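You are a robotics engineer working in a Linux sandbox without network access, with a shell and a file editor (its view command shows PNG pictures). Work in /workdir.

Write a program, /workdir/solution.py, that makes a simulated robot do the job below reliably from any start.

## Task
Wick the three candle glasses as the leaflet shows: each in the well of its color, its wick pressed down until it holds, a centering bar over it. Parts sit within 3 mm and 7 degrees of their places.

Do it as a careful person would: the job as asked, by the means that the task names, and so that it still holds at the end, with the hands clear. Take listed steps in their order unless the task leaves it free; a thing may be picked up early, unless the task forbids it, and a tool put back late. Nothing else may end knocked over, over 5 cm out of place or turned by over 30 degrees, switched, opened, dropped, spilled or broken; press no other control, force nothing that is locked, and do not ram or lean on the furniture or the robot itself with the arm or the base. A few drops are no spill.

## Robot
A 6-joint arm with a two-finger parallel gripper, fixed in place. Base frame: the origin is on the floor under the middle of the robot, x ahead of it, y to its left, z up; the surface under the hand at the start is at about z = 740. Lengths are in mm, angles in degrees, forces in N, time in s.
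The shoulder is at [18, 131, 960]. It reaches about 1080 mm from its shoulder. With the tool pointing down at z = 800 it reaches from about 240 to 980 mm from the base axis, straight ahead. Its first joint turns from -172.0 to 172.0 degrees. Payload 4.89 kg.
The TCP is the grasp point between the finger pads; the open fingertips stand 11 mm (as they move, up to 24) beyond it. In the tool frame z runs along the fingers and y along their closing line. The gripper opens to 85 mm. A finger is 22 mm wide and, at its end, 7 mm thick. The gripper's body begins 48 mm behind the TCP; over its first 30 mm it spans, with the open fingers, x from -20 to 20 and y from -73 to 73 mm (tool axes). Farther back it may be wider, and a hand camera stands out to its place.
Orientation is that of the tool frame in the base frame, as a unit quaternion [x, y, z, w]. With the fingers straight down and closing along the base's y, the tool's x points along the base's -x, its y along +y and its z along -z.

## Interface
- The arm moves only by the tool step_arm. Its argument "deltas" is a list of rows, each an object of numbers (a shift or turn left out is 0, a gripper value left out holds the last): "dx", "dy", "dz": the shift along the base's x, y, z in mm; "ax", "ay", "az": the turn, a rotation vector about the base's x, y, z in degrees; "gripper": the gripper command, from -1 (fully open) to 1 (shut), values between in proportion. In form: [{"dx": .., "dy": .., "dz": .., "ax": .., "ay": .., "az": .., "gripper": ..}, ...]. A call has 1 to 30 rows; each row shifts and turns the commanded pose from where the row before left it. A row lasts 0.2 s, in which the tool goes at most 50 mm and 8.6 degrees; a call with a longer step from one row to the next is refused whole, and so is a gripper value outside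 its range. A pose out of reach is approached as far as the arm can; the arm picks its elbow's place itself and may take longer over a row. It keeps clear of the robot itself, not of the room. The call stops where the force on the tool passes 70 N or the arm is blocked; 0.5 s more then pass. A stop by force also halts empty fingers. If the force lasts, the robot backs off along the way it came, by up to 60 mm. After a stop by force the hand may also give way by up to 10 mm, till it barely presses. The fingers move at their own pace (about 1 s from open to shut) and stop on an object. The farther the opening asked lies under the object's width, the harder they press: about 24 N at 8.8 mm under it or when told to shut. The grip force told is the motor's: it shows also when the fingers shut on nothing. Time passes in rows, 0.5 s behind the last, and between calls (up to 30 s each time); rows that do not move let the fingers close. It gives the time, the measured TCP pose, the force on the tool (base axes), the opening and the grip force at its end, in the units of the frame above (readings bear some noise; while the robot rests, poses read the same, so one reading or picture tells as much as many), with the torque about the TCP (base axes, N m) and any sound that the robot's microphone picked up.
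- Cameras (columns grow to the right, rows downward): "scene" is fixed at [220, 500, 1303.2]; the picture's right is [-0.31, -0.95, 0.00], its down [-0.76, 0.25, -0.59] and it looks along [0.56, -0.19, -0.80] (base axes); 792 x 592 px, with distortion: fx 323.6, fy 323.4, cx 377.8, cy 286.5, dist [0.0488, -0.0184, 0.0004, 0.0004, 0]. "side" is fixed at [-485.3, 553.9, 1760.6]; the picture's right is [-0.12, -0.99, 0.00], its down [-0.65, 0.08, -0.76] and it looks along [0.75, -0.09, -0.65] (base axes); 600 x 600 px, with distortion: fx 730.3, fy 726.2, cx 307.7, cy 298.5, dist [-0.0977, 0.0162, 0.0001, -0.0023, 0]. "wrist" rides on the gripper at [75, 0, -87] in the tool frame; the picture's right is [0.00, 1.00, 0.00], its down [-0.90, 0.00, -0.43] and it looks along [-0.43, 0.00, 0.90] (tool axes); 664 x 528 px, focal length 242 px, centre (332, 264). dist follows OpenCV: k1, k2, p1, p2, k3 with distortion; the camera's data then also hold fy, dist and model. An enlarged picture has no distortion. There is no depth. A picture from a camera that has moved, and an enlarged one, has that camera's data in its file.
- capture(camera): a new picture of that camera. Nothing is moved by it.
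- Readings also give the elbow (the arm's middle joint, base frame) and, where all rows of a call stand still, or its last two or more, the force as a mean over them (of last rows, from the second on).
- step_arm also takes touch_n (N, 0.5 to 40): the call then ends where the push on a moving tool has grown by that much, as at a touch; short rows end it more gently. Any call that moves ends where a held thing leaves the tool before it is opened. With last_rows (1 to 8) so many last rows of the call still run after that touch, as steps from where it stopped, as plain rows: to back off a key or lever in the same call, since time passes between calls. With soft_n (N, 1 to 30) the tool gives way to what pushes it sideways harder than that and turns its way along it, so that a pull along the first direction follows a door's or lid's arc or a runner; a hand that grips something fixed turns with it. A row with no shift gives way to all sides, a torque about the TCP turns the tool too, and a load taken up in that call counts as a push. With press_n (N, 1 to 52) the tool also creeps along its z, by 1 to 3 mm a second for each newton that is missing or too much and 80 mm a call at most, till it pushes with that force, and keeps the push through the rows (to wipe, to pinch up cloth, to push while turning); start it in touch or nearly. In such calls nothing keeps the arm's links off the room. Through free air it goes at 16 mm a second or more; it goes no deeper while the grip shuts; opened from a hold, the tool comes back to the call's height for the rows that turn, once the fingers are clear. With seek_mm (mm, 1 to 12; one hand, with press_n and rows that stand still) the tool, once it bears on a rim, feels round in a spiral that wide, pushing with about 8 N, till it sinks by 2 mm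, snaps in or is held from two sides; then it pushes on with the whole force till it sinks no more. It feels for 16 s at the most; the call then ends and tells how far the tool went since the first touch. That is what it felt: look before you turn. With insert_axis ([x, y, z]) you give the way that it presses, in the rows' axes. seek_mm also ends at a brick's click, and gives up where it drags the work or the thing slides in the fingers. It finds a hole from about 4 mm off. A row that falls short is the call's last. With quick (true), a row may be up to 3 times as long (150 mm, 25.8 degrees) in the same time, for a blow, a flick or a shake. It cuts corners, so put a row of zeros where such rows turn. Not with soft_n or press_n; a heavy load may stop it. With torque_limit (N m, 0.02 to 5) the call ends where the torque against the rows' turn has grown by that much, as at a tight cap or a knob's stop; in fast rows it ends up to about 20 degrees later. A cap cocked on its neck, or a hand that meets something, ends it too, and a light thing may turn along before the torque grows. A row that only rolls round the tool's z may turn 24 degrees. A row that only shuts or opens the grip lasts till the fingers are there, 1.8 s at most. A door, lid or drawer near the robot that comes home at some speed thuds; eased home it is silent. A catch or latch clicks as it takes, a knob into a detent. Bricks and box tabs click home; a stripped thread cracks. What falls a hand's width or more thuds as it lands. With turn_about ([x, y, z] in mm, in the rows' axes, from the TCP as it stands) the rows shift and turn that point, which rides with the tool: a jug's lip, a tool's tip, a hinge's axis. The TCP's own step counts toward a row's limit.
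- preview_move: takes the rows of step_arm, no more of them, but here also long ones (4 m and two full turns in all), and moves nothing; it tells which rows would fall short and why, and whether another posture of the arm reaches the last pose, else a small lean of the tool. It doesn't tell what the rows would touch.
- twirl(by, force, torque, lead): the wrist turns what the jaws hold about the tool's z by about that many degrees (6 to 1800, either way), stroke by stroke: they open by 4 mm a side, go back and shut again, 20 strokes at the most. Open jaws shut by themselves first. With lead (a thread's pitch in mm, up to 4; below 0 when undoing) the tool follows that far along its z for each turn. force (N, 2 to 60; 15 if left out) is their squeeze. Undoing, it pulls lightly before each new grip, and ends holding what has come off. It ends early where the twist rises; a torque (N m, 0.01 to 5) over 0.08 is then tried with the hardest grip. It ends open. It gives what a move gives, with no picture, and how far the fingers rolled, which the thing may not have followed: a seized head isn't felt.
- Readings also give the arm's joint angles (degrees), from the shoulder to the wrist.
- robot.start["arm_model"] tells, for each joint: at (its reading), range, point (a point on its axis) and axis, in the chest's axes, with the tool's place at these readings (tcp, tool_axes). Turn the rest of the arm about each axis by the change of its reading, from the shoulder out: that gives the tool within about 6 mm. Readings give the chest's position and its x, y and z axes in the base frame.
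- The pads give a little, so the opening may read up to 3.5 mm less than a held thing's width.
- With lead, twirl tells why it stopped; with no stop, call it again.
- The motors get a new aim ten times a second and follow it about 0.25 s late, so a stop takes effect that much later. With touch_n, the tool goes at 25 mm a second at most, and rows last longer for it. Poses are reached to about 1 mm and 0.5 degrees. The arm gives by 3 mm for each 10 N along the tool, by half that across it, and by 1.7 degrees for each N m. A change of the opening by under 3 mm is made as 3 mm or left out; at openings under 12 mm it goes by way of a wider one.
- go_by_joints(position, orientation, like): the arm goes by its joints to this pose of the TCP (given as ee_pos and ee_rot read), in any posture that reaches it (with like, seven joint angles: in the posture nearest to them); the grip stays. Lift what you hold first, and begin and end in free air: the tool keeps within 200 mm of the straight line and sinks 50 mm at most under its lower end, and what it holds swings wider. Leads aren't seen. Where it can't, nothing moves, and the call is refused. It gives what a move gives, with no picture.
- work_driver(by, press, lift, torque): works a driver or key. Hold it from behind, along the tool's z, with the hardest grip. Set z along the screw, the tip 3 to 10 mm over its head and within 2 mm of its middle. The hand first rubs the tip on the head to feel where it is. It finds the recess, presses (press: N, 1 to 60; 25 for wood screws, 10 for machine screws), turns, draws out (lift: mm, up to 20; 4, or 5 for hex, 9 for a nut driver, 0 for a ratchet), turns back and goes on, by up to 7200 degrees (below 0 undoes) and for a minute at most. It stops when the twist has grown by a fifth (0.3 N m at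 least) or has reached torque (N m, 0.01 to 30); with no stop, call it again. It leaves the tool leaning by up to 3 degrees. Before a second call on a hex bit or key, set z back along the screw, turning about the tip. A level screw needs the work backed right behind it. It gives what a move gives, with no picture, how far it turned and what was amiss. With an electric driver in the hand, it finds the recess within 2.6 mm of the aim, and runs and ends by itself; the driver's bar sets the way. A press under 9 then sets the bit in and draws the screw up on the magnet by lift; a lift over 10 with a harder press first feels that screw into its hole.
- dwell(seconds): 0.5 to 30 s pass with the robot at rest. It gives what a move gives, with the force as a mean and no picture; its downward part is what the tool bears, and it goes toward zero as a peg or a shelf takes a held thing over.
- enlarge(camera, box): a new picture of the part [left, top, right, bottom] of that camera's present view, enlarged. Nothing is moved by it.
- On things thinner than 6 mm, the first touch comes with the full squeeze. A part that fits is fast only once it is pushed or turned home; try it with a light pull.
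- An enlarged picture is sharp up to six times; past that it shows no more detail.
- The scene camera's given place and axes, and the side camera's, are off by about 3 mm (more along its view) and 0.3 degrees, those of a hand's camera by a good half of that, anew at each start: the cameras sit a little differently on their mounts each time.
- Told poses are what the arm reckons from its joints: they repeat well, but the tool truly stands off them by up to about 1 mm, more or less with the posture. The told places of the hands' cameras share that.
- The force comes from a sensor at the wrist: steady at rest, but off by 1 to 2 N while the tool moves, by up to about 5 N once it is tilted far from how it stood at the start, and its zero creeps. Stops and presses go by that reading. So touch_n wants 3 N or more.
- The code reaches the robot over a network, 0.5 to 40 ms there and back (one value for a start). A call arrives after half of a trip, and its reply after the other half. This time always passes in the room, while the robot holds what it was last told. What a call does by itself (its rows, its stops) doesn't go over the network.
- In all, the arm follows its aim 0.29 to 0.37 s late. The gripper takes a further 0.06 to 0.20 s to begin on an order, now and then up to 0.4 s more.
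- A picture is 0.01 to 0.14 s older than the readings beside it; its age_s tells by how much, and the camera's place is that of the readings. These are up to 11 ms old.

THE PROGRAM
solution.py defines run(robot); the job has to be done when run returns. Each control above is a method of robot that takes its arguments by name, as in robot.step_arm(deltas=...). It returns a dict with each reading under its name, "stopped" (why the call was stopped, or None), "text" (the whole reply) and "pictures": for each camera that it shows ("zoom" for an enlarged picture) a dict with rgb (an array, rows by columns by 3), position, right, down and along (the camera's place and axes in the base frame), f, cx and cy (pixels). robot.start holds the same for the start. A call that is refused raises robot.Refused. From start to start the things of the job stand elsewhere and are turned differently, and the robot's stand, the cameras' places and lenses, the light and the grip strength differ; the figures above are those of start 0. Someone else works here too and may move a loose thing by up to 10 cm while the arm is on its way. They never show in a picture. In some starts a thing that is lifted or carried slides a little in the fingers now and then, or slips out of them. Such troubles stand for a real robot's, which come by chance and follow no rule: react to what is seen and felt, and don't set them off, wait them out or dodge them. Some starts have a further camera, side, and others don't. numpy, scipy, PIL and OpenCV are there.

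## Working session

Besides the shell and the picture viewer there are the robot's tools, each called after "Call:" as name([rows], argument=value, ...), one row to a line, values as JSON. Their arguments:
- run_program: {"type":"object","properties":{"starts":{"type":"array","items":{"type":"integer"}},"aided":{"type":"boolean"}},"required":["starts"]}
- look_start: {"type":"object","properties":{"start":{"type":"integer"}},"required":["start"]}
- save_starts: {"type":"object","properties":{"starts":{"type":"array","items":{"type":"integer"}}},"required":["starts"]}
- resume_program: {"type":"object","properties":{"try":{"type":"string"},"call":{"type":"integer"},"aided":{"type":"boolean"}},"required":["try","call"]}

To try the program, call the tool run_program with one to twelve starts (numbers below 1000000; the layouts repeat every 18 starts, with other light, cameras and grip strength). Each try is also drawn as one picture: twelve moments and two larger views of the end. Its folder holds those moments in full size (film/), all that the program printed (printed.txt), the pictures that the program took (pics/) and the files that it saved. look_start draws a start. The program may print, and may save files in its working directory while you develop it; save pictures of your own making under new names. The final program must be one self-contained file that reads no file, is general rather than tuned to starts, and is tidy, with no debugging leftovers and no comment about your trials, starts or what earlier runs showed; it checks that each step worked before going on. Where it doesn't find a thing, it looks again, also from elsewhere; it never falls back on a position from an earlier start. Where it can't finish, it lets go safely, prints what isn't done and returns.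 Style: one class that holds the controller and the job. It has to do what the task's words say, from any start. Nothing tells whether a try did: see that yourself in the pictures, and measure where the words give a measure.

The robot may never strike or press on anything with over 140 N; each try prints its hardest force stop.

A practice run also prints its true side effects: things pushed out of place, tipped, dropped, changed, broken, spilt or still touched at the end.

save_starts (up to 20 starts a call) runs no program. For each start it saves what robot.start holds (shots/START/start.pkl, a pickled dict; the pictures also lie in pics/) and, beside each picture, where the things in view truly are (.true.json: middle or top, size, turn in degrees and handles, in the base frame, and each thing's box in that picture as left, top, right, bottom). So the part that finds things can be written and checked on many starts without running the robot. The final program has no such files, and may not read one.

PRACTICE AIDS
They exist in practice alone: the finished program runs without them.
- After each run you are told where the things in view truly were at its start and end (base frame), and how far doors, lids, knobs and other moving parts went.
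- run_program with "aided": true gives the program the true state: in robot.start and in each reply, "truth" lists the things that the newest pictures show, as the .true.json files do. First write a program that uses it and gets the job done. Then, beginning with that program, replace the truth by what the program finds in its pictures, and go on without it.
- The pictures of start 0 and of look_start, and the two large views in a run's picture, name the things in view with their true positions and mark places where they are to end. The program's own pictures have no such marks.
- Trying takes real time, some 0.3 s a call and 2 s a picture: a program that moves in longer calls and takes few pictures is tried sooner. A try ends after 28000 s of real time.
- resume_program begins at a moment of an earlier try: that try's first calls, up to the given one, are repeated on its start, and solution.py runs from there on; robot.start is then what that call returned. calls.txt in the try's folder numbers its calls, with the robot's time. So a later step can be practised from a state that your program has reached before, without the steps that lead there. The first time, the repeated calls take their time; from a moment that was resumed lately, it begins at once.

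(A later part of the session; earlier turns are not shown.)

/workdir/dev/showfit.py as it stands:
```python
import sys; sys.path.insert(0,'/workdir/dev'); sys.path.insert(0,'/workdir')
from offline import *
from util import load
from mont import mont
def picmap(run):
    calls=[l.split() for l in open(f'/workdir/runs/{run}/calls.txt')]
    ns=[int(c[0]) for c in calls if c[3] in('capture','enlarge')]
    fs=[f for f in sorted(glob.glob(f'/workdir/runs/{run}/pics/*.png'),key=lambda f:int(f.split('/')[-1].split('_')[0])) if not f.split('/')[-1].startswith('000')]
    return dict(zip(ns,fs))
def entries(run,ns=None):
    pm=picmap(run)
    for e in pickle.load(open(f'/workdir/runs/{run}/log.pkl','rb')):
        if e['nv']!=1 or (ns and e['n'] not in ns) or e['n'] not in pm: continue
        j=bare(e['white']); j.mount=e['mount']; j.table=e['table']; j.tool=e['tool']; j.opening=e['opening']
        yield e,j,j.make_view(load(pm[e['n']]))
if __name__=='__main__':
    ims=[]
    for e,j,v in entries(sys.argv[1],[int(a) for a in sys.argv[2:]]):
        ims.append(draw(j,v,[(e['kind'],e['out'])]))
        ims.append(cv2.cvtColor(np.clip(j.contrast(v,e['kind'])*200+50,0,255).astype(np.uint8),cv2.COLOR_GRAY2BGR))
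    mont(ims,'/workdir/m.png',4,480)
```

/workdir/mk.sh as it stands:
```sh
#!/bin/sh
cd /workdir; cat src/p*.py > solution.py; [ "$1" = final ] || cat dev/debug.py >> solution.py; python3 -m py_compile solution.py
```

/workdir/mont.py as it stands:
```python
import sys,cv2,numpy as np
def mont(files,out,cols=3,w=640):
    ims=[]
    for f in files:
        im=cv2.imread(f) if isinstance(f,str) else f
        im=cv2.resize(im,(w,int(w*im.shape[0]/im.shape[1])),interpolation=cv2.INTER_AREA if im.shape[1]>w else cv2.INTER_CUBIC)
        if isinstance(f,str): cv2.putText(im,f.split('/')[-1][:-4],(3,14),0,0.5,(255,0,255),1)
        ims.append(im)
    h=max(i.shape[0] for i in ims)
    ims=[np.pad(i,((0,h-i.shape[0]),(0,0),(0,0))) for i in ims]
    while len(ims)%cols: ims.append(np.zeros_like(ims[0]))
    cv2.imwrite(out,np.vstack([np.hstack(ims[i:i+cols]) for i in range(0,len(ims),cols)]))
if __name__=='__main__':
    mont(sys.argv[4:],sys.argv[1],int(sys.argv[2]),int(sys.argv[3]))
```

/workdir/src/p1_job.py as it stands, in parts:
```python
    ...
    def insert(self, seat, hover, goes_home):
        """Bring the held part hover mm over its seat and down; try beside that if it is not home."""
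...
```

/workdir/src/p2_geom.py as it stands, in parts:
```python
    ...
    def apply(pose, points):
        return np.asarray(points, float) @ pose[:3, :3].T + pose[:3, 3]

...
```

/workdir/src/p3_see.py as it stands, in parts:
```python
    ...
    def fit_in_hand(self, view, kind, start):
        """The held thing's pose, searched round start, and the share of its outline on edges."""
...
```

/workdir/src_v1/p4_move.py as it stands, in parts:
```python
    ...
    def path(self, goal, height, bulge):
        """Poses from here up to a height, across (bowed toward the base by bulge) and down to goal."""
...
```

```bash
cd /workdir && cat src/p3_see.py src/p5_boxes.py src/p9_tail.py
```

```text
    # ------------------------------------------------------------------ pictures

    def make_view(self, picture):
        """A picture of the hand camera with its told pose and a mask that leaves out the hand."""
        axes = np.c_[picture["right"], picture["down"], picture["along"]]
        view = SimpleNamespace(
            rgb=picture["rgb"].astype(np.float32) + 4, colours=None,
            told=self.pose(picture["position"], Rotation.from_matrix(axes).as_matrix()),
            lens=np.array([[picture["f"], 0, picture["cx"] - 0.5],
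                           [0, picture["f"], picture["cy"] - 0.5], [0, 0, 1]]))
        view.free = np.ones(view.rgb.shape[:2], np.float32)
        for low, high in (*self.finger_boxes(self.opening), ((-20, -73, -78), (20, 73, -48))):
            box = np.array(np.meshgrid(*zip(low, high))).reshape(3, -1).T
            self.blank(view, view.free, self.apply(self.tool, box))
        return view

    def camera(self, view):
        return view.told @ self.mount

    def project(self, view, points):
        local = self.apply(np.linalg.inv(self.camera(view)), points)
        return (local @ view.lens.T)[..., :2] / np.maximum(local[..., 2:], 10)

    def blank(self, view, mask, points):
        """Zero the mask where the convex hull of the points shows."""
        pixels = np.clip(self.project(view, points), -2e4, 2e4).round().astype(np.int32)
        cv2.fillConvexPoly(mask, cv2.convexHull(pixels), 0)

    @staticmethod
    def sample(image, pixels):
        pixels = np.asarray(pixels, np.float32)
        grid = pixels.reshape(-1, pixels.shape[-2], 2)
        values = cv2.remap(image, grid[..., 0], grid[..., 1], cv2.INTER_LINEAR)
        return values.reshape(pixels.shape[:-1] + image.shape[2:])

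    def capture(self):
        return self.make_view(self.robot.capture(camera="wrist")["pictures"]["wrist"])

    def zoom(self, points, margin=12):
        """An enlarged view of the points, and of margin mm around them."""
        here = SimpleNamespace(told=self.tool @ self.told_mount, lens=self.lens)
        points = np.atleast_2d(points)
        pixels = self.project(here, points)
        extra = margin * self.lens[0, 0] / np.linalg.norm(points.mean(0) - here.told[:3, 3])
        low = np.clip(pixels.min(0) - extra, 0, self.picture_size - 60)
        high = np.clip(pixels.max(0) + extra, low + 60, self.picture_size)
        reply = self.robot.enlarge(camera="wrist", box=[int(edge) for edge in (*low, *high)])
        return self.make_view(reply["pictures"]["zoom"])

    def take_white(self, view):
        """The table under the hand gives the colour that counts as neutral."""
        patch = np.mgrid[-100:150:5, -120:120:5].reshape(2, -1).T + self.tool[:2, 3]
        pixels = self.project(view, np.c_[patch, np.full(len(patch), self.table)])
        rgb = self.sample(view.rgb, pixels)[self.sample(view.free, pixels) > 0.9]
        self.white = np.median(rgb, 0)

    def colours(self, view):
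        """For each kind of surface, an image of how well each pixel matches it (0 to 1)."""
        if view.colours is not None:
            return view.colours

        def ramp(values, start, end):
            return np.clip((values - start) / (end - start), 0, 1).astype(np.float32)

        def near(centre, width):
            return ramp(abs(self.wrap(hue - centre)), 1.5 * width, width)

        balanced = cv2.GaussianBlur(view.rgb, (0, 0), 0.7) / self.white
        r, g, b = np.log(balanced).transpose(2, 0, 1)
        u, v = r - (g + b) / 2, 0.866 * (g - b)
        hue, strength, light = np.degrees(np.arctan2(v, u)), np.hypot(u, v), balanced.mean(2)
        grey = (strength < 0.06) & (view.free > 0) & (light > 0.45)
        if grey.mean() > 0.05:
            light /= np.median(light[grey])
        view.colours = {
            "yellow": near(self.HUES["yellow"], 9) * ramp(strength, 0.3, 0.45),
            "green": near(self.HUES["green"], 36) * ramp(strength, 0.1, 0.17),
            "blue": near(self.HUES["blue"], 24) * ramp(strength, 0.12, 0.22),
            "bar": near(26, 10) * ramp(strength, 0.35, 0.5) * ramp(light, 0.55, 0.7),
            "stand": near(20, 20) * ramp(strength, 0.12, 0.22) * ramp(light, 0.75, 0.62),
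            "tray": near(52, 16) * ramp(strength, 0.1, 0.16) * ramp(light, 0.9, 1.1),
            "leaflet": ramp(strength, 0.2, 0.14) * ramp(light, 1.05, 1.25),
            "table": ramp(strength, 0.14, 0.09) * ramp(light, 0.4, 0.55) * ramp(light, 1.3, 1.15)}
        view.colours["yellow"] *= np.maximum(ramp(light, 1.05, 0.9), ramp(strength, 0.55, 0.7))
        return view.colours

    # ------------------------------------------------------------------ coarse search

    def template(self, kind, yaw, cell):
        """Top-view masks of a thing and of the band around it, and the heights they hold at."""
        boxes = {"tray": self.TRAY, "stand": self.STAND, "bar": self.BAR,
                 "leaflet": (-self.LEAFLET_HALF, self.LEAFLET_HALF, 0, 24, 8)}
        if kind in self.HUES:
            size, heights = self.GLASS_RADIUS, (4, 33, 62)
        else:
            x0, x1, y0, y1, top = boxes[kind]
            size, heights = np.hypot(x1, y1 - y0), (top - 2,)
        span = int((size + 30) / cell)
        north, east = np.mgrid[-span:span + 1, -span:span + 1] * cell
        cos, sin = np.cos(np.radians(yaw)), np.sin(np.radians(yaw))
        x, y = cos * east + sin * north, cos * north - sin * east
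        if kind in self.HUES:
            gap = np.hypot(x, y) - self.GLASS_RADIUS
        else:
            gap = np.maximum.reduce([x0 - x, x - x1, y0 - y, y - y1])
        inside, band = gap < -1, (gap > 4) & (gap < 18)
        if kind == "leaflet":
            band &= y < y1
        if kind == "tray":
            x0, x1, y0, y1 = self.LABEL
            along = np.min([abs(x - middle) for middle in self.WELL_X], 0)
            labels = (along < x1) & (y > y0) & (y < y1)
            inside &= ~labels & (np.hypot(along, y) > self.WELL_RADIUS)
            band |= labels
        return [(mask / mask.sum()).astype(np.float32) for mask in (inside, band)], heights

    def top_view(self, view, image, height, origin, cell, cells):
        """An image of the view laid on a square grid at this height over the table."""
        plane = np.array([[cell, 0, origin[0]], [0, cell, origin[1]],
                          [0, 0, self.table + height], [0, 0, 1]])
        warp = view.lens @ np.linalg.inv(self.camera(view))[:3] @ plane
        flat = cv2.warpPerspective(image, warp, (cells, cells),
                                   flags=cv2.INTER_LINEAR | cv2.WARP_INVERSE_MAP)
        flat[np.tensordot(warp[2, 1::-1], np.indices((cells, cells)), 1) < -warp[2, 2]] = 0
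        return flat.transpose(2, 0, 1)

    def outline_table(self, views):
        """The table is the hull of the largest patch that has its grey in all views."""
        cell, cells = 8.0, 170
        origin = self.tray.pose[:2, 3] - cell * cells / 2
        seen, grey = sum(
            self.top_view(view, np.dstack([view.free, view.free * self.colours(view)["table"]]),
                          0, origin, cell, cells) for view in views)
        mask = cv2.morphologyEx((grey > 0.7 * seen).astype(np.uint8), cv2.MORPH_OPEN, np.ones((5, 5)))
        patches, _ = cv2.findContours(mask, cv2.RETR_EXTERNAL, cv2.CHAIN_APPROX_SIMPLE)
        if patches:
            hull = cv2.convexHull(max(patches, key=cv2.contourArea))
            self.table_outline = (origin + cell * hull).astype(np.float32)

    def inside_table(self, point):
        """How far a point lies within the table's edge."""
        if self.table_outline is None:
            return np.inf
        return cv2.pointPolygonTest(self.table_outline, (float(point[0]), float(point[1])), True)

    def search(self, views, kind, centre, radius, most=2):
        """Scores and poses near centre where a thing's colour and shape show on the table."""
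        cell = 4.0 if kind in ("tray", "leaflet") else 3.0
        cells = int(2 * radius / cell)
        origin = centre[:2, 3] - radius
        heights = self.template(kind, 0, cell)[1]
        total = np.zeros((3, cells, cells), np.float32)
        for view in views:
            usable = view.free.copy()
            for thing in self.things:
                if thing.placed or thing.kind in ("tray", "leaflet"):
                    self.blank(view, usable, self.apply(thing.pose, self.corners(thing.kind)))
            colours = self.colours(view)
            layers = np.dstack([usable, usable * colours[kind], usable * colours["table"]])
            for height in heights:
                total += self.top_view(view, layers, height, origin, cell, cells) / len(heights)
        seen, match, table = total
        weight = np.minimum(seen, 1)
        match, table = (layer * weight / np.maximum(seen, 1e-3) for layer in (match, table))

        def blur(layer, mask):
            return cv2.filter2D(layer, -1, mask, borderType=cv2.BORDER_CONSTANT)

        yaws = {"tray": range(0, 360, 5), "leaflet": range(0, 360, 4),
                "stand": range(0, 180, 6), "bar": range(0, 180, 9)}.get(kind, (0,))
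        best, best_yaw = np.zeros((2, cells, cells), np.float32)
        for yaw in yaws:
            (inside, band), _ = self.template(kind, yaw, cell)
            around = np.maximum(blur(weight, band), 0.2)
            score = (blur(match, inside) / np.maximum(blur(weight, inside), 0.6)
                     - blur(match, band) / around)
            score *= np.clip(blur(table, band) / around / 0.3, 0, 1)
            best_yaw[score > best] = yaw
            best = np.maximum(best, score)
        found = []
        best[best < cv2.dilate(best, np.ones((5, 5)))] = 0
        while len(found) < most and best.max() > 0.3:
            row, column = np.unravel_index(best.argmax(), best.shape)
            yaw, place = float(best_yaw[row, column]), origin + cell * np.array([column, row])
            if self.inside_table(place) > 0 or kind == "leaflet":
                found.append((best.max(), self.pose((*place, self.table), (0, 0, yaw))))
            axes = (int(75 / cell), int(18 / cell)) if kind == "bar" else (int(45 / cell),) * 2
            cv2.ellipse(best, (int(column), int(row)), axes, yaw, 0, 360, 0, -1)
        return found

    def thin_lines(self, view, distance):
        """An image of where lines as thin as a wick at this distance show, light or dark."""
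        size = int(1.1 * self.WICK_WIDTH * view.lens[0, 0] / distance) * 2 + 3
        disc = cv2.getStructuringElement(cv2.MORPH_ELLIPSE, (size, size))
        light = np.log(cv2.GaussianBlur(view.rgb.mean(2), (0, 0), 0.8))
        bright, dark = (cv2.morphologyEx(light, shape, disc)
                        for shape in (cv2.MORPH_TOPHAT, cv2.MORPH_BLACKHAT))
        on_tray = cv2.dilate(self.colours(view)["tray"], disc)
        return np.clip((np.maximum(bright, dark * on_tray) - 0.03) / 0.1, 0, 1)

    def votes(self, views, thing, origin, cell, shape):
        """For each cell of a grid in space, how well all views show a wick or bar there."""
        grid = origin + cell * np.indices(shape).reshape(3, shape[0], -1).transpose(1, 2, 0)
        votes = np.ones(shape)
        for view in views:
            distance = np.linalg.norm(self.camera(view)[:3, 3] - grid.mean((0, 1)))
            image = self.colours(view)["bar"] if thing.kind == "bar" else self.thin_lines(view, distance)
            image = image * view.free
            for leaflet in self.all_of("leaflet"):
                self.blank(view, image, self.apply(leaflet.pose, self.corners("leaflet")))
            votes *= 0.15 + self.sample(image, self.project(view, grid)).reshape(shape)
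        glasses = [other for other in self.things if other.kind in self.HUES]
        cells = ((self.obstacles(thing, *glasses) - origin) / cell).round().astype(int)
        taken = np.zeros(shape, bool)
        taken[tuple(cells[((cells >= 0) & (cells < shape)).all(1)].T)] = True
        return votes * ~ndimage.maximum_filter(taken, 5)

    def search_space(self, views, thing, centre, radius):
        """Poses of the lines in space (x along them) that look most like a wick or a bar."""
        cell = 2.0
        origin = np.array([*(centre[:2] - radius), self.table])
        shape = (int(2 * radius / cell),) * 2 + (int(140 / cell),)
        length, blur = (2 * self.BAR[1], 2.5) if thing.kind == "bar" else (self.WICK_LENGTH - 6, 0.6)
        count = int(length / cell)
        votes = ndimage.gaussian_filter(self.votes(views, thing, origin, cell, shape), blur)
        pairs = np.random.default_rng(0).choice(np.argsort(votes, axis=None)[-3000:], (2, 30000))
        first, second = np.stack(np.unravel_index(pairs, shape), axis=-1)
        apart = np.linalg.norm(second - first, axis=1)
        good = (apart > 8) & (apart < count)
        ways = (second - first)[good] / apart[good, None]
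        lines = first[good, None] + np.arange(-count, count + 1)[:, None] * ways[:, None]
        along = ndimage.map_coordinates(votes, lines.transpose(2, 0, 1), order=1)
        scores = ndimage.uniform_filter1d(along, count, mode="constant")
        middles = origin + cell * lines[np.arange(len(lines)), scores.argmax(1)]
        scores, found = scores.max(1), []
        while len(found) < (2 if thing.kind == "bar" else 6) and scores.max(initial=0) > 0.1:
            middle, way = middles[scores.argmax()], ways[scores.argmax()]
            level = np.cross(way, (1e-3, 1e-4, 1))
            level /= np.linalg.norm(level)
            found.append(self.pose(middle, np.c_[way, level, np.cross(way, level)]))
            scores[np.linalg.norm(middles - middle, axis=1) < 30] = 0
        return found

    def find_in_space(self, views, thing, last, radius):
        """The pose of a part near its last one, and the share of its outline that lies on edges."""
        middle = self.pose(self.middle(thing.kind))
        if thing.kind == "bar":
            turns = [self.pose(turn=(spin, 0, 0)) for spin in range(0, 360, 45)]
            spreads, reaches = (3, 3, 3, 10, 4, 4), (6, 4, 2.5, 1.5, 1, 0.8)
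        elif thing.kind == "wick":
            turns = [self.pose(turn=(0, turn, 0)) @ self.pose((0, 0, -3)) for turn in (90, -90)]
            spreads, reaches = (1, 1, 2, 1.5, 1.5, 0.1), (1.5, 1, 0.8)
        else:
            turns, spreads, reaches = [], (10, 10, 8, 5, 5, 0.1), (12, 8, 5, 3, 2, 1)

        def vary(start, values):
            return start @ middle @ self.pose(values[:3], values[3:]) @ np.linalg.inv(middle)

        def score(fit):
            pose, share = fit
            return share / 4 + np.mean([self.edge_scores(view, edges, thing.kind, pose, pose[None])
                                        for view, edges in zip(views, maps)])

        lines = self.search_space(views, thing, (last @ middle)[:3, 3], radius) if turns else []
        guesses = [last] + [line @ turn @ np.linalg.inv(middle) for line in lines for turn in turns]
        maps = [self.edge_maps(view, 1.0) for view in views]
        fits = [self.fit(views, thing.kind, guess, vary, spreads, reaches, bool(turns))
                for guess in guesses]
        self.ranks = sorted(map(score, fits))[::-1]
        return max(fits, key=score)

    # ------------------------------------------------------------------ fitting outlines

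    def contrast(self, view, kind, fine=False):
        """An image in which the thing is brighter than its surroundings; if fine, all colours."""
        rgb = cv2.GaussianBlur(view.rgb, (0, 0), 0.8) / self.white
        r, g, b = np.log(rgb).transpose(2, 0, 1)
        if fine:
            return np.dstack([(r + g + b) / 6, r - g, 0.7 * (g - b)])
        if kind in ("tray", "leaflet"):
            return rgb.mean(2)
        if kind in ("bar", "stand"):
            return 1.5 * (r - g)
        darkest = np.minimum.reduce([r, g, b])
        return 0.5 * np.maximum.reduce([r, g, b]) - darkest

    def outlines(self, view, kind, pose, fine=False):
        """Closed lines on the thing, in its own frame, with its bright side always on one hand.

        If fine, lines inside its silhouette are added.
        """
        def silhouette(corners):
            pixels = self.project(view, self.apply(pose, corners)).astype(np.float32)
            return corners[cv2.convexHull(pixels, clockwise=True, returnPoints=False).ravel()]

        if kind == "tray":
            top = self.TRAY[4]
            label = self.rectangle(*self.LABEL, top + 0.3)
            return ([self.rectangle(*self.TRAY)]
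                    + [self.circle(self.WELL_RADIUS, top, x)[::-1] for x in self.WELL_X]
                    + [label[::-1] + (x, 0, 0) for x in self.WELL_X])
        if kind == "stand":
            sockets = [self.circle(self.SOCKET_RADIUS, self.STAND[4], x) for x in self.SOCKET_X]
            return [self.rectangle(*self.STAND)] + (sockets if fine else [])
        if kind == "wick":
            stem = [self.circle(self.WICK_WIDTH / 2, z, corners=16) for z in (8, self.WICK_LENGTH)]
            return [self.circle(self.TAB_RADIUS, 1), silhouette(np.vstack(stem))]
        if fine and kind == "bar":
            eye = self.apply(np.linalg.inv(pose), self.camera(view)[:3, 3])
            return [line for outward, line in self.bar_faces() if (eye - line[0]) @ outward > 0]
        lines = [silhouette(self.corners(kind))]
        if fine:
            lines += [self.circle(self.GLASS_RADIUS - self.GLASS_WALL, self.GLASS_HEIGHT - 0.7)]
        return lines

    def outline_points(self, view, kind, pose, fine):
        """Points along the outlines, their pixels, and the outward normals in the picture."""
        lines = self.outlines(view, kind, pose, fine)
        starts, ends = (np.vstack([np.roll(line, shift, 0) for line in lines]) for shift in (0, -1))
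        spacing = 8 if kind == "leaflet" else 2.5
        counts = np.maximum(np.linalg.norm(ends - starts, axis=1) // spacing, 1).astype(int)
        share = np.concatenate([(np.arange(n) + 0.5) / n for n in counts])[:, None]
        sides = np.repeat(ends - starts, counts, 0)
        points = np.repeat(starts, counts, 0) + share * sides
        pixels = self.project(view, self.apply(pose, points))
        along = self.project(view, self.apply(pose, points + 0.01 * sides)) - pixels
        along /= np.linalg.norm(along, axis=1, keepdims=True) + 1e-9
        return points, pixels, along[:, ::-1] * (-1, 1)

    def edges(self, view, image, kind, pose, reach):
        """Points of the outlines, the picture's edges within reach mm of them, and their normals.

        Also gives how many points could be looked at.
        """
        fine = image.ndim == 3
        points, pixels, outward = self.outline_points(view, kind, pose, fine)
        along = outward[:, ::-1] * (1, -1)
        depth = self.apply(np.linalg.inv(self.camera(view)) @ pose, points)[:, 2]
        scale = view.lens[0, 0] / np.median(depth)
        width = np.ceil(max(reach * scale, 1.5)) + 1.5
        offsets = np.arange(-width, width + 0.1, 0.5)
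        rays = pixels[:, None] + offsets[:, None] * outward[:, None]
        profile = np.mean([self.sample(image, rays + k * along[:, None]) for k in (-1.5, 0, 1.5)], 0)
        drop, offsets = profile[:, :-4] - profile[:, 4:], offsets[2:-2]
        if fine:
            drop = np.linalg.norm(drop, axis=2)
        peak = (drop * np.exp(-0.5 * (offsets / width) ** 2)).argmax(1)
        peak = np.clip(peak, 1, len(offsets) - 2)
        a, b, c = (drop[np.arange(len(points)), peak + k] for k in (-1, 0, 1))
        shift = offsets[peak] + np.clip(0.25 * (a - c) / np.minimum(a - 2 * b + c, -1e-6), -1, 1)
        visible = (self.sample(view.free, rays).min(1) > 0.99) & (depth > 20)
        good = visible & (b > 0.035)
        found = pixels + shift[:, None] * outward
        return points[good], found[good], outward[good] / max(scale, 1.5), visible.sum()

    def fit(self, views, kind, pose, vary, spreads, reaches, fine=False):
        """Lay a thing's outlines on the edges in the views.

        vary(pose, values) gives the pose changed by the free values, which are expected to lie
        within spreads. Returns the pose and the share of its visible outline that lies on edges.
        """
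        images = [self.contrast(view, kind, fine) for view in views]
        values, spreads = np.zeros(len(spreads)), np.asarray(spreads, float)
        for reach in reaches:
            now = vary(pose, values)
            edges = [self.edges(view, image, kind, now, reach) for view, image in zip(views, images)]
            if sum(len(edge[0]) for edge in edges) < 12:
                return pose, 0.0

            def misses(trial):
                moved = vary(pose, trial)
                parts = [((self.project(view, self.apply(moved, points)) - found) * normals).sum(1)
                         for view, (points, found, normals, _) in zip(views, edges)]
                return np.concatenate(parts + [0.15 * trial / spreads])

            result = least_squares(misses, values, bounds=(-3 * spreads, 3 * spreads),
                                   loss="cauchy", f_scale=0.2 * reach, max_nfev=12)
            values = result.x
        on_edge = (abs(result.fun[:-len(spreads)]) < 0.5).sum()
        return vary(pose, values), on_edge / max(sum(edge[3] for edge in edges), 40)

    def fit_on_table(self, views, kind, pose, reaches, fine=False):
        def slide(start, values):
            return self.pose((*values[:2], 0)) @ self.turned(start, (0, 0, values[2]))
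        return self.fit(views, kind, pose, slide, (10, 10, 10), reaches, fine)

    def edge_maps(self, view, blur):
        """For eight directions, how clearly an edge across that direction shows at each pixel."""
        image = cv2.GaussianBlur(self.contrast(view, None, True), (0, 0), blur)
        down, right = np.gradient(image, axis=(0, 1))
        slopes = np.array([np.linalg.norm(np.cos(angle) * right + np.sin(angle) * down, axis=2)
                           for angle in np.arange(8) * np.pi / 8], np.float32)
        slopes = np.maximum(slopes - np.roll(slopes, 4, 0), 0) * (blur + 1)
        clear = slopes / (slopes + 0.05)
        return np.array([layer - cv2.blur(layer, (6 * int(blur) + 9,) * 2) for layer in clear])

    def edge_scores(self, view, maps, kind, pose, others):
        """How well the thing's outlines, as they show at pose, lie on edges at the other poses."""
        points, _, normals = self.outline_points(view, kind, pose, True)
        turn = np.round(np.arctan2(normals[:, 1], normals[:, 0]) * 8 / np.pi).astype(int) % 8
        moved = points @ others[:, :3, :3].transpose(0, 2, 1) + others[:, None, :3, 3]
        column, row = self.project(view, moved).round().astype(int).transpose(2, 0, 1)
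        rows, columns = view.free.shape
        inside = (row >= 0) & (row < rows) & (column >= 0) & (column < columns)
        row, column = row * inside, column * inside
        seen = inside * view.free[row, column]
        return (maps[turn, row, column] * seen).sum(1) / (seen.sum(1) + 0.1 * len(points))

    def tip_scores(self, view, poses):
        """How clearly a held wick's tip shows at the poses: dark against the slit between the pads."""
        light = np.log(cv2.GaussianBlur(view.rgb.mean(2), (0, 0), 1.5))
        heights = self.WICK_LENGTH + np.array([[-2], [2]])
        pixels = self.project(view, poses[:, None, :3, 3] + heights * poses[:, None, :3, 2])
        column, row = np.clip(pixels, 0, np.array(light.shape[::-1]) - 1).astype(int).T
        return np.clip(light[row[1], column[1]] - light[row[0], column[0]], 0, 0.5) / 3

    def find_hold(self, thing):
        """How the held thing sits in the hand. It can slide and swing between the pads."""
        start = self.tool @ thing.hold
        points = self.apply(start, self.corners(thing.kind))
        view = self.zoom(np.vstack([points, points - (0, 0, 30)]))
        pose, share = self.fit_in_hand(view, thing.kind, start)
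        if share < 0.45:
            raise RuntimeError("it does not show in the hand")
        return np.linalg.inv(self.tool) @ pose

    def fit_in_hand(self, view, kind, start):
        """The held thing's pose, searched round start, and the share of its outline on edges."""
        if kind == "wick":
            spreads, (sink, drift) = (0.4, 0.5, 0.3, 0.1), np.mgrid[-30:46:1.25, -2:3:2]
        else:
            spreads, (sink, drift) = (2, 0.5, 2, 2), np.mgrid[-4:36:1.25, -6:7]
        side = self.tool[:3, 1]
        ahead = np.cross(side, (0, 0, 1))
        pads = self.pose(self.apply(self.tool, (0, 0, 10)))

        def slide(pose, values):
            shift = self.pose(values[0] * ahead + values[1] * side + (0, 0, values[2]))
            return shift @ self.turned(pads, values[3] * side) @ np.linalg.inv(pads) @ pose

        def scores(maps, pose, others):
            swings = np.linalg.norm(others[:, :3, 2] - start[:3, 2], axis=1)
            extra = self.tip_scores(view, others) - 0.15 * swings if kind == "wick" else 0
            return self.edge_scores(view, maps, kind, pose, others) + extra

        swung = np.array([slide(start, (0, 0, 0, angle)) for angle in range(-24, 25)])
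        trials = np.repeat(swung[:, None], sink.size, 1)
        trials[..., :3, 3] += np.outer(drift, ahead) - np.outer(sink, (0, 0, 1))
        trials = trials.reshape(-1, 4, 4)
        coarse = scores(self.edge_maps(view, 2.5), start, trials)
        guesses = [start]
        for _ in range(8):
            guesses.append(trials[coarse.argmax()])
            coarse[np.linalg.norm((trials - guesses[-1]) * (30, 30, 30, 1), axis=(1, 2)) < 2.5] = -1
        fits = [self.fit([view], kind, guess, slide, spreads, (1.5, 1, 0.7), True) for guess in guesses]
        maps = self.edge_maps(view, 1.0)
        fine = [scores(maps, pose, pose[None])[0] + share / 4 for pose, share in fits]
        fine[0] += 0.06
        return fits[int(np.argmax(fine))]
    @staticmethod
    def finger_reach(opening):
        """How far the fingertips stand beyond the TCP at this opening."""
        return np.sqrt(57 ** 2 - (opening / 2 - 6) ** 2) - 32.7

    def finger_boxes(self, opening):
        """Boxes round the pads, the fingers and their links, as low and high corners (tool frame)."""
        pad, tip = opening / 2, self.finger_reach(opening)
        boxes = np.array([[(-11.5, pad, tip - 38), (11.5, pad + 7.5, tip)],
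                          [(-8, pad + 3, tip - 38), (8, pad + 15, tip - 4)],
                          [(-20, pad + 1, -60), (20, pad + 31, tip - 36)]])
        return np.concatenate([boxes, np.sort(boxes * (1, -1, 1), axis=1)])


def run(robot):
    CandleWicker(robot).run()
```

```bash
cd /workdir && cat dev/debug.py ev.sh dev/t_hand.py dev/offline.py; ls runs | tail -30; ls dev
```

```text
import pickle, traceback, time
np.set_printoptions(precision=1, suppress=True, linewidth=200)
class Tap:
    def __init__(s, r): s.r = r; s.start = r.start; s.Refused = r.Refused; s.n = 0; s.truth = r.start.get('truth'); s.t = 0; s.gf = 0
    def __getattr__(s, name):
        def f(**kw):
            out = getattr(s.r, name)(**kw); s.n += 1
            s.t = out.get('time_s', s.t); s.gf = out.get('grip_force', s.gf)
            if out.get('pictures') and 'truth' in out: s.truth = out['truth']; s.watch()
            odd = [l[:70] for l in out['text'].split('\n') if l.split(':')[0] not in ('time_s','ee_pos','ee_rot','ft_force','torque','gripper_width','grip_force','joint angles','elbow','chest position','chest axes','mean force') and not l.startswith('joints allow')] if name not in ('capture','enlarge') else []
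            if odd: print('  .' if 'as was asked' in out['text'] and len(odd) == 1 else '  !', s.n, odd, out.get('ee_pos'), out.get('gripper_width'), out.get('ft_force'))
            return out
        return f
    def watch(s):
        last = s.__dict__.setdefault('last', list(s.start.get('truth') or []))
        for t in s.truth:
            same = [o for o in last if o['name'] == t['name']]
            if not any(np.linalg.norm(np.subtract(t['centre'], o['centre'])) < 1.8 and abs(t['tilt'] - o['tilt']) < 2 for o in same):
                loc = CandleWicker.apply(np.linalg.inv(s.j.tool), t['centre'])
                if same and not (s.j.held and np.linalg.norm(loc) < 80): print('    T', s.n, t['name'].replace('candle ', ''), t['centre'], 'tilt', t['tilt'], 'yaw', t['yaw'])
                last.append(t)
class Dbg(CandleWicker):
    def __init__(s, r):
        s.log = []; r.j = s; s.events = []; super().__init__(r)
    def near(s, kind, pose):
        T = [t for t in (s.robot.truth or []) if kind in t['name'] and not (kind == 'wick' and t['name'] != 'candle wick')]
        if not T: return ''
        h = {'bar': 7, 'wick': 55.5, 'stand': 9}.get(kind, 33); c = s.apply(pose, (0, 0, h))
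        t = min(T, key=lambda t: np.linalg.norm(c - t['centre']))
        return 'est-true %s tilt %s yaw %s' % (c - t['centre'], t['tilt'], t['yaw'])
    def rec(s, views, kind, pose, out, q, dof):
        s.log.append(dict(n=s.robot.n, kind=kind, start=pose, out=out, q=q, tool=s.tool, opening=s.opening, mount=s.mount, table=s.table, white=s.white, truth=s.robot.truth, nv=len(views), dof=dof))
    def fit(s, views, kind, pose, vary, spreads, *a, **k):
        out, q = super().fit(views, kind, pose, vary, spreads, *a, **k)
        if not s.held:
            s.rec(views, kind, pose, out, q, len(spreads))
            if views[0].lens[0, 0] > 250 and a[0][-1] < 2:
                print('  f', s.robot.n, kind, len(spreads), 'q %.2f' % q, out[:3, 3], 'moved', out[:3, 3] - pose[:3, 3], s.near(kind, out))
        return out, q
    def fit_in_hand(s, view, kind, start):
        out, q = super().fit_in_hand(view, kind, start); s.rec([view], kind, start, out, q, -1)
        d = out[:3, 3] - start[:3, 3]; a = np.linalg.norm(s.turn_between(start, out))
        print('  SLID' if np.linalg.norm(d) > 3 or a > 2.5 else '  h', s.robot.n, kind, 't %.0f q %.2f' % (s.robot.t, q), 'at', out[:3, 3].round(), 'moved', d, '%.1f deg' % a, s.near(kind, out), 'w', s.opening, 'gf', s.robot.gf)
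        return out, q
    def calibrate(s):
        out = super().calibrate(); print('mount', s.mount[:3, 3], 'table %.2f' % s.table); return out
    def find_layout(s):
        super().find_layout(); print('map', [(t.kind, t.pose[:2, 3].round().astype(int).tolist()) for t in s.things if t.kind != 'wick'])
    def plan_grasp(s, thing, *a, **k):
        g = super().plan_grasp(thing, *a, **k)
        if g: print('G', s.robot.n, 't', s.robot.t, thing.kind, thing.pose[:3, 3], 'lean %.0f roll %.0f open %.0f' % (np.degrees(np.arccos(min(1, -g.tool[2, 2]))), s.posture(g.tool).roll, g.opening))
        return g
    def press_down(s, goal, *a, **k):
        n = s.robot.n; out = super().press_down(goal, *a, **k); print('  p', s.robot.n, 'off', s.tool[:3, 3] - goal[:3, 3], 'F', s.force - s.idle_force, 'calls', s.robot.n - n, s.sounds); return out
def run(robot):
    import contextlib, io
    buf = io.StringIO(); t0 = time.process_time()
    with contextlib.redirect_stdout(buf):
        j = Dbg(Tap(robot))
        try: j.run()
        except Exception: print(traceback.format_exc()[-900:])
    pickle.dump(j.log, open('log.pkl', 'wb')); open('log.txt', 'w').write(buf.getvalue())
    print('cpu %.0f' % (time.process_time() - t0), buf.getvalue().strip().split('\n')[-1][:150])
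#!/bin/sh
# events of a run batch
for d in /workdir/runs/$1_start*; do echo "== ${d##*/} $(grep -o 'gf [0-9.]*' $d/log.txt | head -1)"; grep -v "^  [fhp.] \|^G \|^mount\|^map\|heard: snap\|All three" $d/log.txt | grep -v "T [0-9]* \(.* glass .*781.0\]\|wick .*81[01].0\]\|centering bar .*817.0\]\) tilt 0" | cut -c1-${2:-170} | head -${3:-14}; done
import sys; sys.path.insert(0,'/workdir/dev')
from showfit import *
from collections import defaultdict
R=defaultdict(list)
for run in sys.argv[1:]:
  for e,j,v in entries(run):
    k=e['kind']
    if e['dof']==4 and k!='bar':
        def vary(start, values): return start @ j.pose(values[:3], (0, 0, values[3]))
        for dz in (0,6):
            P,q=j.fit([v],k,j.raised(e['start'],-dz),vary,(.3,.3,3,3),(2,1.5,1)); R['seat',dz].append((q,P[2,3]-e['start'][2,3]+dz))
    if e['dof']!=-1 or k!='wick': continue
    T=[t for t in e['truth'] if t['name']=='candle wick']
    t=min(T,key=lambda t:np.linalg.norm(j.apply(e['start'],(0,0,55))-t['centre']))
    if t['tilt']>0: continue
    true=j.pose(np.array(t['centre'])-(0,0,55.5))
    for dz,sw in ((0,0),(10,0),(30,0),(0,7)):
        P=j.pose((0,0,dz))@j.tool@j.pose(turn=(0,sw,0))@np.linalg.inv(j.tool)@true
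        Q,q=j.fit_in_hand(v,k,P); R[dz,sw].append((q,np.linalg.norm((Q-true)[:2,3]),abs((Q-true)[2,3]),np.degrees(np.arccos(min(1,Q[2,2])))))
for k in R: a=np.array(R[k]); print(k,len(a),'min',a.min(0),'med',np.median(a,0),'max',a.max(0))
import sys; sys.path.insert(0,'/workdir/dev'); sys.path.insert(0,'/workdir')
import glob,pickle,time,json
import numpy as np,cv2
np.set_printoptions(precision=2,suppress=True,linewidth=160)
def build():
    src=''.join(open(f).read() for f in sorted(glob.glob('/workdir/src/p*.py')))
    ns={}; exec(compile(src,'sol','exec'),ns); return ns['CandleWicker'],ns
CW,ns=build()
from types import SimpleNamespace as NS
MOUNT=CW.pose((75,0,-87),np.array([[0,1,0],[-0.9028,0,-0.43],[-0.43,0,0.9028]]).T)
def bare(white=None):
    j=CW.__new__(CW); j.mount=np.eye(4); j.table=740.; j.things=[]; j.opening=85.; j.scores=[]; j.white=white; return j
def view_of(j,p,opening=85):
    j.opening=opening
    j.tool=CW.pose(p['position'],np.c_[p['right'],p['down'],p['along']])@np.linalg.inv(MOUNT); return j.make_view(p)
def draw(j,v,things,scale=1):
    im=np.clip(v.rgb-4,0,255).astype(np.uint8)[...,::-1].copy(); im[v.free==0]=im[v.free==0]//2+np.array([60,0,60],np.uint8)
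    im=cv2.resize(im,None,fx=scale,fy=scale,interpolation=cv2.INTER_CUBIC)
    for k,P in things:
        for l in j.outlines(v,k,P):
            cv2.polylines(im,[(((j.project(v,j.apply(P,l))+.5)*scale-.5)*16).round().astype(np.int32)],True,(0,0,255),1,cv2.LINE_AA,4)
    return im
009_start7
009_start8
010_start6
011_start1
012_start1
012_start2
012_start4
012_start8
013_start1
013_start10
013_start2
013_start4
013_start8
013_start9
014_start10
014_start11
014_start12
014_start13
014_start14
014_start15
014_start16
014_start17
014_start2
014_start4
014_start8
014_start9
015_start13
015_start14
015_start2
015_start9
debug.py
e1.py
e2.py
e3.py
e4.py
e5.py
lib.py
offline.py
showex.py
showfit.py
showhand.py
t_dim.py
t_hand.py
t_reach.py
t_rim.py
t_share.py
t_space.py
t_stand.py
t_tip.py
t_wick.py
util.py
```

```bash
cd /workdir && cat dev/showfit.py dev/showhand.py dev/t_tip.py; ./mk.sh && echo built; (time python3 dev/t_hand.py runs/014_start9 runs/014_start10) 2>&1 | tail -20
```

```text
import sys; sys.path.insert(0,'/workdir/dev'); sys.path.insert(0,'/workdir')
from offline import *
from util import load
from mont import mont
def picmap(run):
    calls=[l.split() for l in open(f'/workdir/runs/{run}/calls.txt')]
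    ns=[int(c[0]) for c in calls if c[3] in('capture','enlarge')]
    fs=[f for f in sorted(glob.glob(f'/workdir/runs/{run}/pics/*.png'),key=lambda f:int(f.split('/')[-1].split('_')[0])) if not f.split('/')[-1].startswith('000')]
    return dict(zip(ns,fs))
def entries(run,ns=None):
    pm=picmap(run)
    for e in pickle.load(open(f'/workdir/runs/{run}/log.pkl','rb')):
        if e['nv']!=1 or (ns and e['n'] not in ns) or e['n'] not in pm: continue
        j=bare(e['white']); j.mount=e['mount']; j.table=e['table']; j.tool=e['tool']; j.opening=e['opening']
        yield e,j,j.make_view(load(pm[e['n']]))
if __name__=='__main__':
    ims=[]
    for e,j,v in entries(sys.argv[1],[int(a) for a in sys.argv[2:]]):
        ims.append(draw(j,v,[(e['kind'],e['out'])]))
        ims.append(cv2.cvtColor(np.clip(j.contrast(v,e['kind'])*200+50,0,255).astype(np.uint8),cv2.COLOR_GRAY2BGR))
    mont(ims,'/workdir/m.png',4,480)
import sys; sys.path.insert(0,'/workdir/dev')
from showfit import *
ims=[]
for a in sys.argv[1:]:
    run,ns=a.split(':')
    for e,j,v in entries(run,[int(x) for x in ns.split(',')]):
        im=np.clip(v.rgb-4,0,255).astype(np.uint8)[...,::-1].copy()
        for P,c in ((e['start'],(0,255,0)),(e['out'],(0,0,255))):
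            for l in j.outlines(v,e['kind'],P)[:1]: cv2.polylines(im,[(j.project(v,j.apply(P,l))*16).round().astype(np.int32)],True,c,1,cv2.LINE_AA,4)
        ims.append(im[:, 232:432] if e['kind']=='wick' else im)
mont(ims,'/workdir/m.png',8,220)
import sys; sys.path.insert(0,'/workdir/dev')
from showfit import *
import os
out=[]
for run in sorted(os.path.basename(d) for d in glob.glob('/workdir/runs/01[34]_*')):
  for e,j,v in entries(run):
    if e['dof']!=-1 or e['kind']!='wick': continue
    T=[t for t in e['truth'] if t['name']=='candle wick']
    t=min(T,key=lambda t:np.linalg.norm(j.apply(e['start'],(0,0,55))-t['centre']))
    if t['tilt']>0: continue
    true=j.pose(np.array(t['centre'])-(0,0,55.5)); loc=np.linalg.inv(j.tool)@true; loc[1,3]=0; true=j.tool@loc
    z=np.arange(70,150,.5); L=np.log(cv2.GaussianBlur(v.rgb.mean(2),(0,0),1.5))
    pix=j.project(v,j.apply(true,np.c_[0*z,0*z,z])); ok=pix[:,1]<526
    p=j.sample(L,pix); st=(p[6:]-p[:-6])*ok[6:]; k=st.argmax(); st2=st.copy(); st2[max(k-10,0):k+10]=0
    out.append((z[k+3],st[k],st2.max()))
    if abs(z[k+3]-111)>2.5 or st[k]<0.35: print(run,e['n'],np.array(out[-1]))
a=np.array(out); print(len(a),np.percentile(a,[0,10,50,90,100],axis=0))
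built
Traceback (most recent call last):
  File "/workdir/dev/t_hand.py", line 6, in <module>
    for e,j,v in entries(run):
                 ~~~~~~~^^^^^
  File "/workdir/dev/showfit.py", line 11, in entries
    pm=picmap(run)
  File "/workdir/dev/showfit.py", line 6, in picmap
    calls=[l.split() for l in open(f'/workdir/runs/{run}/calls.txt')]
                              ~~~~^^^^^^^^^^^^^^^^^^^^^^^^^^^^^^^^^^
FileNotFoundError: [Errno 2] No such file or directory: '/workdir/runs/runs/014_start9/calls.txt'

real	0m0.652s
user	0m0.634s
sys	0m0.108s
```

```bash
cd /workdir && cat > dev/t_slid.py <<'E'
import sys; sys.path.insert(0,'/workdir/dev')
from showfit import *
for a in sys.argv[1:]:
    run,ns=a.split(':')
    for e,j,v in entries(run,[int(x) for x in ns.split(',')]):
        if e['dof']!=-1: continue
        T=[t for t in e['truth'] if t['name']=='candle wick']
        t=min(T,key=lambda t:np.linalg.norm(j.apply(e['start'],(0,0,55))-t['centre']))
        t0=time.time(); Q,q=j.fit_in_hand(v,'wick',e['start'])
        print(run,e['n'],'start',j.apply(e['start'],(0,0,55.5)),'new',j.apply(Q,(0,0,55.5)),'q %.2f'%q,'true',t['centre'],t['tilt'],'%.1fs'%(time.time()-t0))
E
python3 dev/t_slid.py 013_start4:146 014_start11:108 014_start12:109; (time python3 dev/t_hand.py 014_start9 014_start10) 2>&1 | tail -20
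```

```text
013_start4 146 start [560.61 331.49 831.24] new [562.18 332.46 797.56] q 0.80 true [560.0, 331.0, 802.0] 0 0.6s
014_start11 108 start [680.69 549.27 831.58] new [681.75 548.93 801.77] q 0.79 true [681.0, 549.0, 802.0] 0 0.5s
014_start12 109 start [715.71 224.82 830.31] new [717.83 224.97 798.  ] q 0.75 true [717.0, 225.0, 802.0] 0 0.5s
('seat', 0) 6 min [ 0.54 -0.84] med [ 0.73 -0.44] max [ 0.77 -0.16]
('seat', 6) 6 min [0.57 5.13] med [0.73 5.68] max [0.77 5.86]
(0, 0) 15 min [0.8  0.38 0.04 0.01] med [0.89 0.92 0.59 0.28] max [0.92 1.74 0.91 0.3 ]
(10, 0) 15 min [0.4  0.39 0.04 0.01] med [0.9  1.35 1.42 0.83] max [ 0.94 19.4  15.31 16.  ]
(30, 0) 15 min [0.56 0.64 0.04 0.  ] med [0.9  1.34 1.6  0.7 ] max [0.92 5.85 8.46 8.91]
(0, 7) 15 min [0.41 0.51 0.52 0.02] med [0.89 1.76 1.55 1.1 ] max [ 0.92 18.2   6.18 11.29]

real	0m33.874s
user	0m32.742s
sys	0m1.295s
```

Call:
run_program(starts=[8,11,12,13], aided=true)

```text
start 8: the program ran to its end; ended at 763 s after 450 calls; force stops 0; side effects: none; picture: runs/016_start8/film.png
truly, at the start (base frame, mm): yellow candle glass middle [405.0, 483.0, 773.0], turned -23.0 degrees; green candle glass middle [411.0, 659.0, 773.0], turned 51.0 degrees; blue candle glass middle [315.0, 339.0, 773.0], turned -84.0 degrees; centering bar middle [505.0, 382.0, 747.0], turned 18.0 degrees; centering bar middle [954.0, 351.0, 747.0], turned -157.0 degrees; centering bar middle [688.0, 346.0, 747.0], turned -167.0 degrees; candle wick middle [734.0, 278.0, 801.0], turned -31.0 degrees; candle wick middle [786.0, 247.0, 801.0], turned -31.0 degrees; candle wick middle [837.0, 216.0, 801.0], turned -31.0 degrees
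truly, at the end (base frame, mm): yellow candle glass middle [481.0, 551.0, 781.0], turned -30.0 degrees; green candle glass middle [552.0, 481.0, 781.0], turned 0.0 degrees; blue candle glass middle [622.0, 410.0, 781.0], turned -126.0 degrees; centering bar middle [481.0, 552.0, 817.0], turned -45.0 degrees; centering bar middle [622.0, 410.0, 817.0], turned 134.0 degrees; centering bar middle [552.0, 481.0, 817.0], turned 135.0 degrees; candle wick middle [481.0, 551.0, 810.0], turned 13.0 degrees; candle wick middle [552.0, 481.0, 810.0], turned 8.0 degrees; candle wick middle [622.0, 410.0, 810.0], turned 1.0 degrees; wicking leaflet middle [779.0, 590.0, 873.0], turned -45.0 degrees; wick stand middle [786.0, 247.0, 749.0], turned -31.0 degrees
cpu 96 All three glasses are wicked.

start 11: the program ran to its end; ended at 740 s after 441 calls; force stops 0; side effects: none; picture: runs/016_start11/film.png
truly, at the start (base frame, mm): yellow candle glass middle [503.0, 698.0, 773.0], turned -12.0 degrees; green candle glass middle [211.0, 918.0, 773.0], turned 88.0 degrees; blue candle glass middle [292.0, 786.0, 773.0], turned 119.0 degrees; centering bar middle [670.0, 382.0, 747.0], turned -125.0 degrees; centering bar middle [302.0, 510.0, 747.0], turned -151.0 degrees; centering bar middle [494.0, 454.0, 747.0], turned 48.0 degrees; candle wick middle [681.0, 550.0, 801.0], turned -45.0 degrees; candle wick middle [723.0, 507.0, 801.0], turned -45.0 degrees; candle wick middle [765.0, 465.0, 801.0], turned -45.0 degrees
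truly, at the end (base frame, mm): yellow candle glass middle [410.0, 693.0, 781.0], turned -8.0 degrees; green candle glass middle [481.0, 623.0, 781.0], turned 95.0 degrees; blue candle glass middle [552.0, 551.0, 781.0], turned 137.0 degrees; centering bar middle [551.0, 551.0, 817.0], turned 135.0 degrees; centering bar middle [481.0, 622.0, 817.0], turned 135.0 degrees; centering bar middle [410.0, 692.0, 817.0], turned 136.0 degrees; candle wick middle [410.0, 693.0, 810.0], turned -17.0 degrees; candle wick middle [481.0, 623.0, 810.0], turned -23.0 degrees; candle wick middle [552.0, 551.0, 810.0], turned -32.0 degrees; wicking leaflet middle [733.0, 726.0, 873.0], turned -40.0 degrees; wick stand middle [723.0, 507.0, 749.0], turned -45.0 degrees
cpu 91 All three glasses are wicked.

start 12: the program ran to its end; ended at 1275 s after 676 calls; force stops 0; side effects: none; picture: runs/016_start12/film.png
truly, at the start (base frame, mm): yellow candle glass middle [419.0, 690.0, 773.0], turned -63.0 degrees; green candle glass middle [298.0, 458.0, 773.0], turned 157.0 degrees; blue candle glass middle [427.0, 322.0, 773.0], turned 78.0 degrees; centering bar middle [643.0, 441.0, 747.0], turned -130.0 degrees; centering bar middle [514.0, 201.0, 747.0], turned -127.0 degrees; centering bar middle [723.0, 364.0, 747.0], turned -150.0 degrees; candle wick middle [716.0, 225.0, 801.0], turned -65.0 degrees; candle wick middle [741.0, 171.0, 801.0], turned -65.0 degrees; candle wick middle [766.0, 116.0, 801.0], turned -65.0 degrees
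truly, at the end (base frame, mm): yellow candle glass middle [445.0, 517.0, 781.0], turned -62.0 degrees; green candle glass middle [516.0, 445.0, 781.0], turned 159.0 degrees; blue candle glass middle [587.0, 375.0, 781.0], turned 80.0 degrees; centering bar middle [600.0, -33.0, 749.0], turned 75.0 degrees; centering bar middle [514.0, 201.0, 747.0], turned -127.0 degrees; centering bar middle [723.0, 364.0, 747.0], turned -150.0 degrees; candle wick middle [445.0, 517.0, 810.0], turned -28.0 degrees; candle wick middle [516.0, 445.0, 810.0], turned -39.0 degrees; candle wick middle [587.0, 375.0, 810.0], turned -47.0 degrees; wick stand middle [741.0, 171.0, 749.0], turned -65.0 degrees
cpu 119 Not done: yellow bar, green bar, blue bar.

start 13: the program ran to its end; ended at 554 s after 324 calls; force stops 0; side effects: none; picture: runs/016_start13/film.png
truly, at the start (base frame, mm): yellow candle glass middle [363.0, 363.0, 773.0], turned 145.0 degrees; green candle glass middle [224.0, 557.0, 773.0], turned -165.0 degrees; blue candle glass middle [406.0, 602.0, 773.0], turned 171.0 degrees; centering bar middle [474.0, 243.0, 747.0], turned -63.0 degrees; centering bar middle [718.0, 369.0, 747.0], turned -24.0 degrees; centering bar middle [622.0, 78.0, 747.0], turned 40.0 degrees; candle wick middle [748.0, 211.0, 801.0], turned -30.0 degrees; candle wick middle [799.0, 181.0, 801.0], turned -30.0 degrees; candle wick middle [851.0, 151.0, 801.0], turned -30.0 degrees
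truly, at the end (base frame, mm): yellow candle glass middle [481.0, 481.0, 781.0], turned 143.0 degrees; green candle glass middle [551.0, 410.0, 781.0], turned 137.0 degrees; blue candle glass middle [221.0, 440.0, 773.0], turned 164.0 degrees; centering bar middle [474.0, 243.0, 747.0], turned -63.0 degrees; centering bar middle [718.0, 369.0, 747.0], turned -24.0 degrees; centering bar middle [622.0, 78.0, 747.0], turned 40.0 degrees; candle wick middle [748.0, 211.0, 801.0], turned -30.0 degrees; candle wick middle [799.0, 181.0, 801.0], turned -30.0 degrees; candle wick middle [851.0, 151.0, 801.0], turned -30.0 degrees
cpu 64 Not done: blue glass, yellow wick, green wick, blue wick, yellow bar, green bar, blue bar.
```

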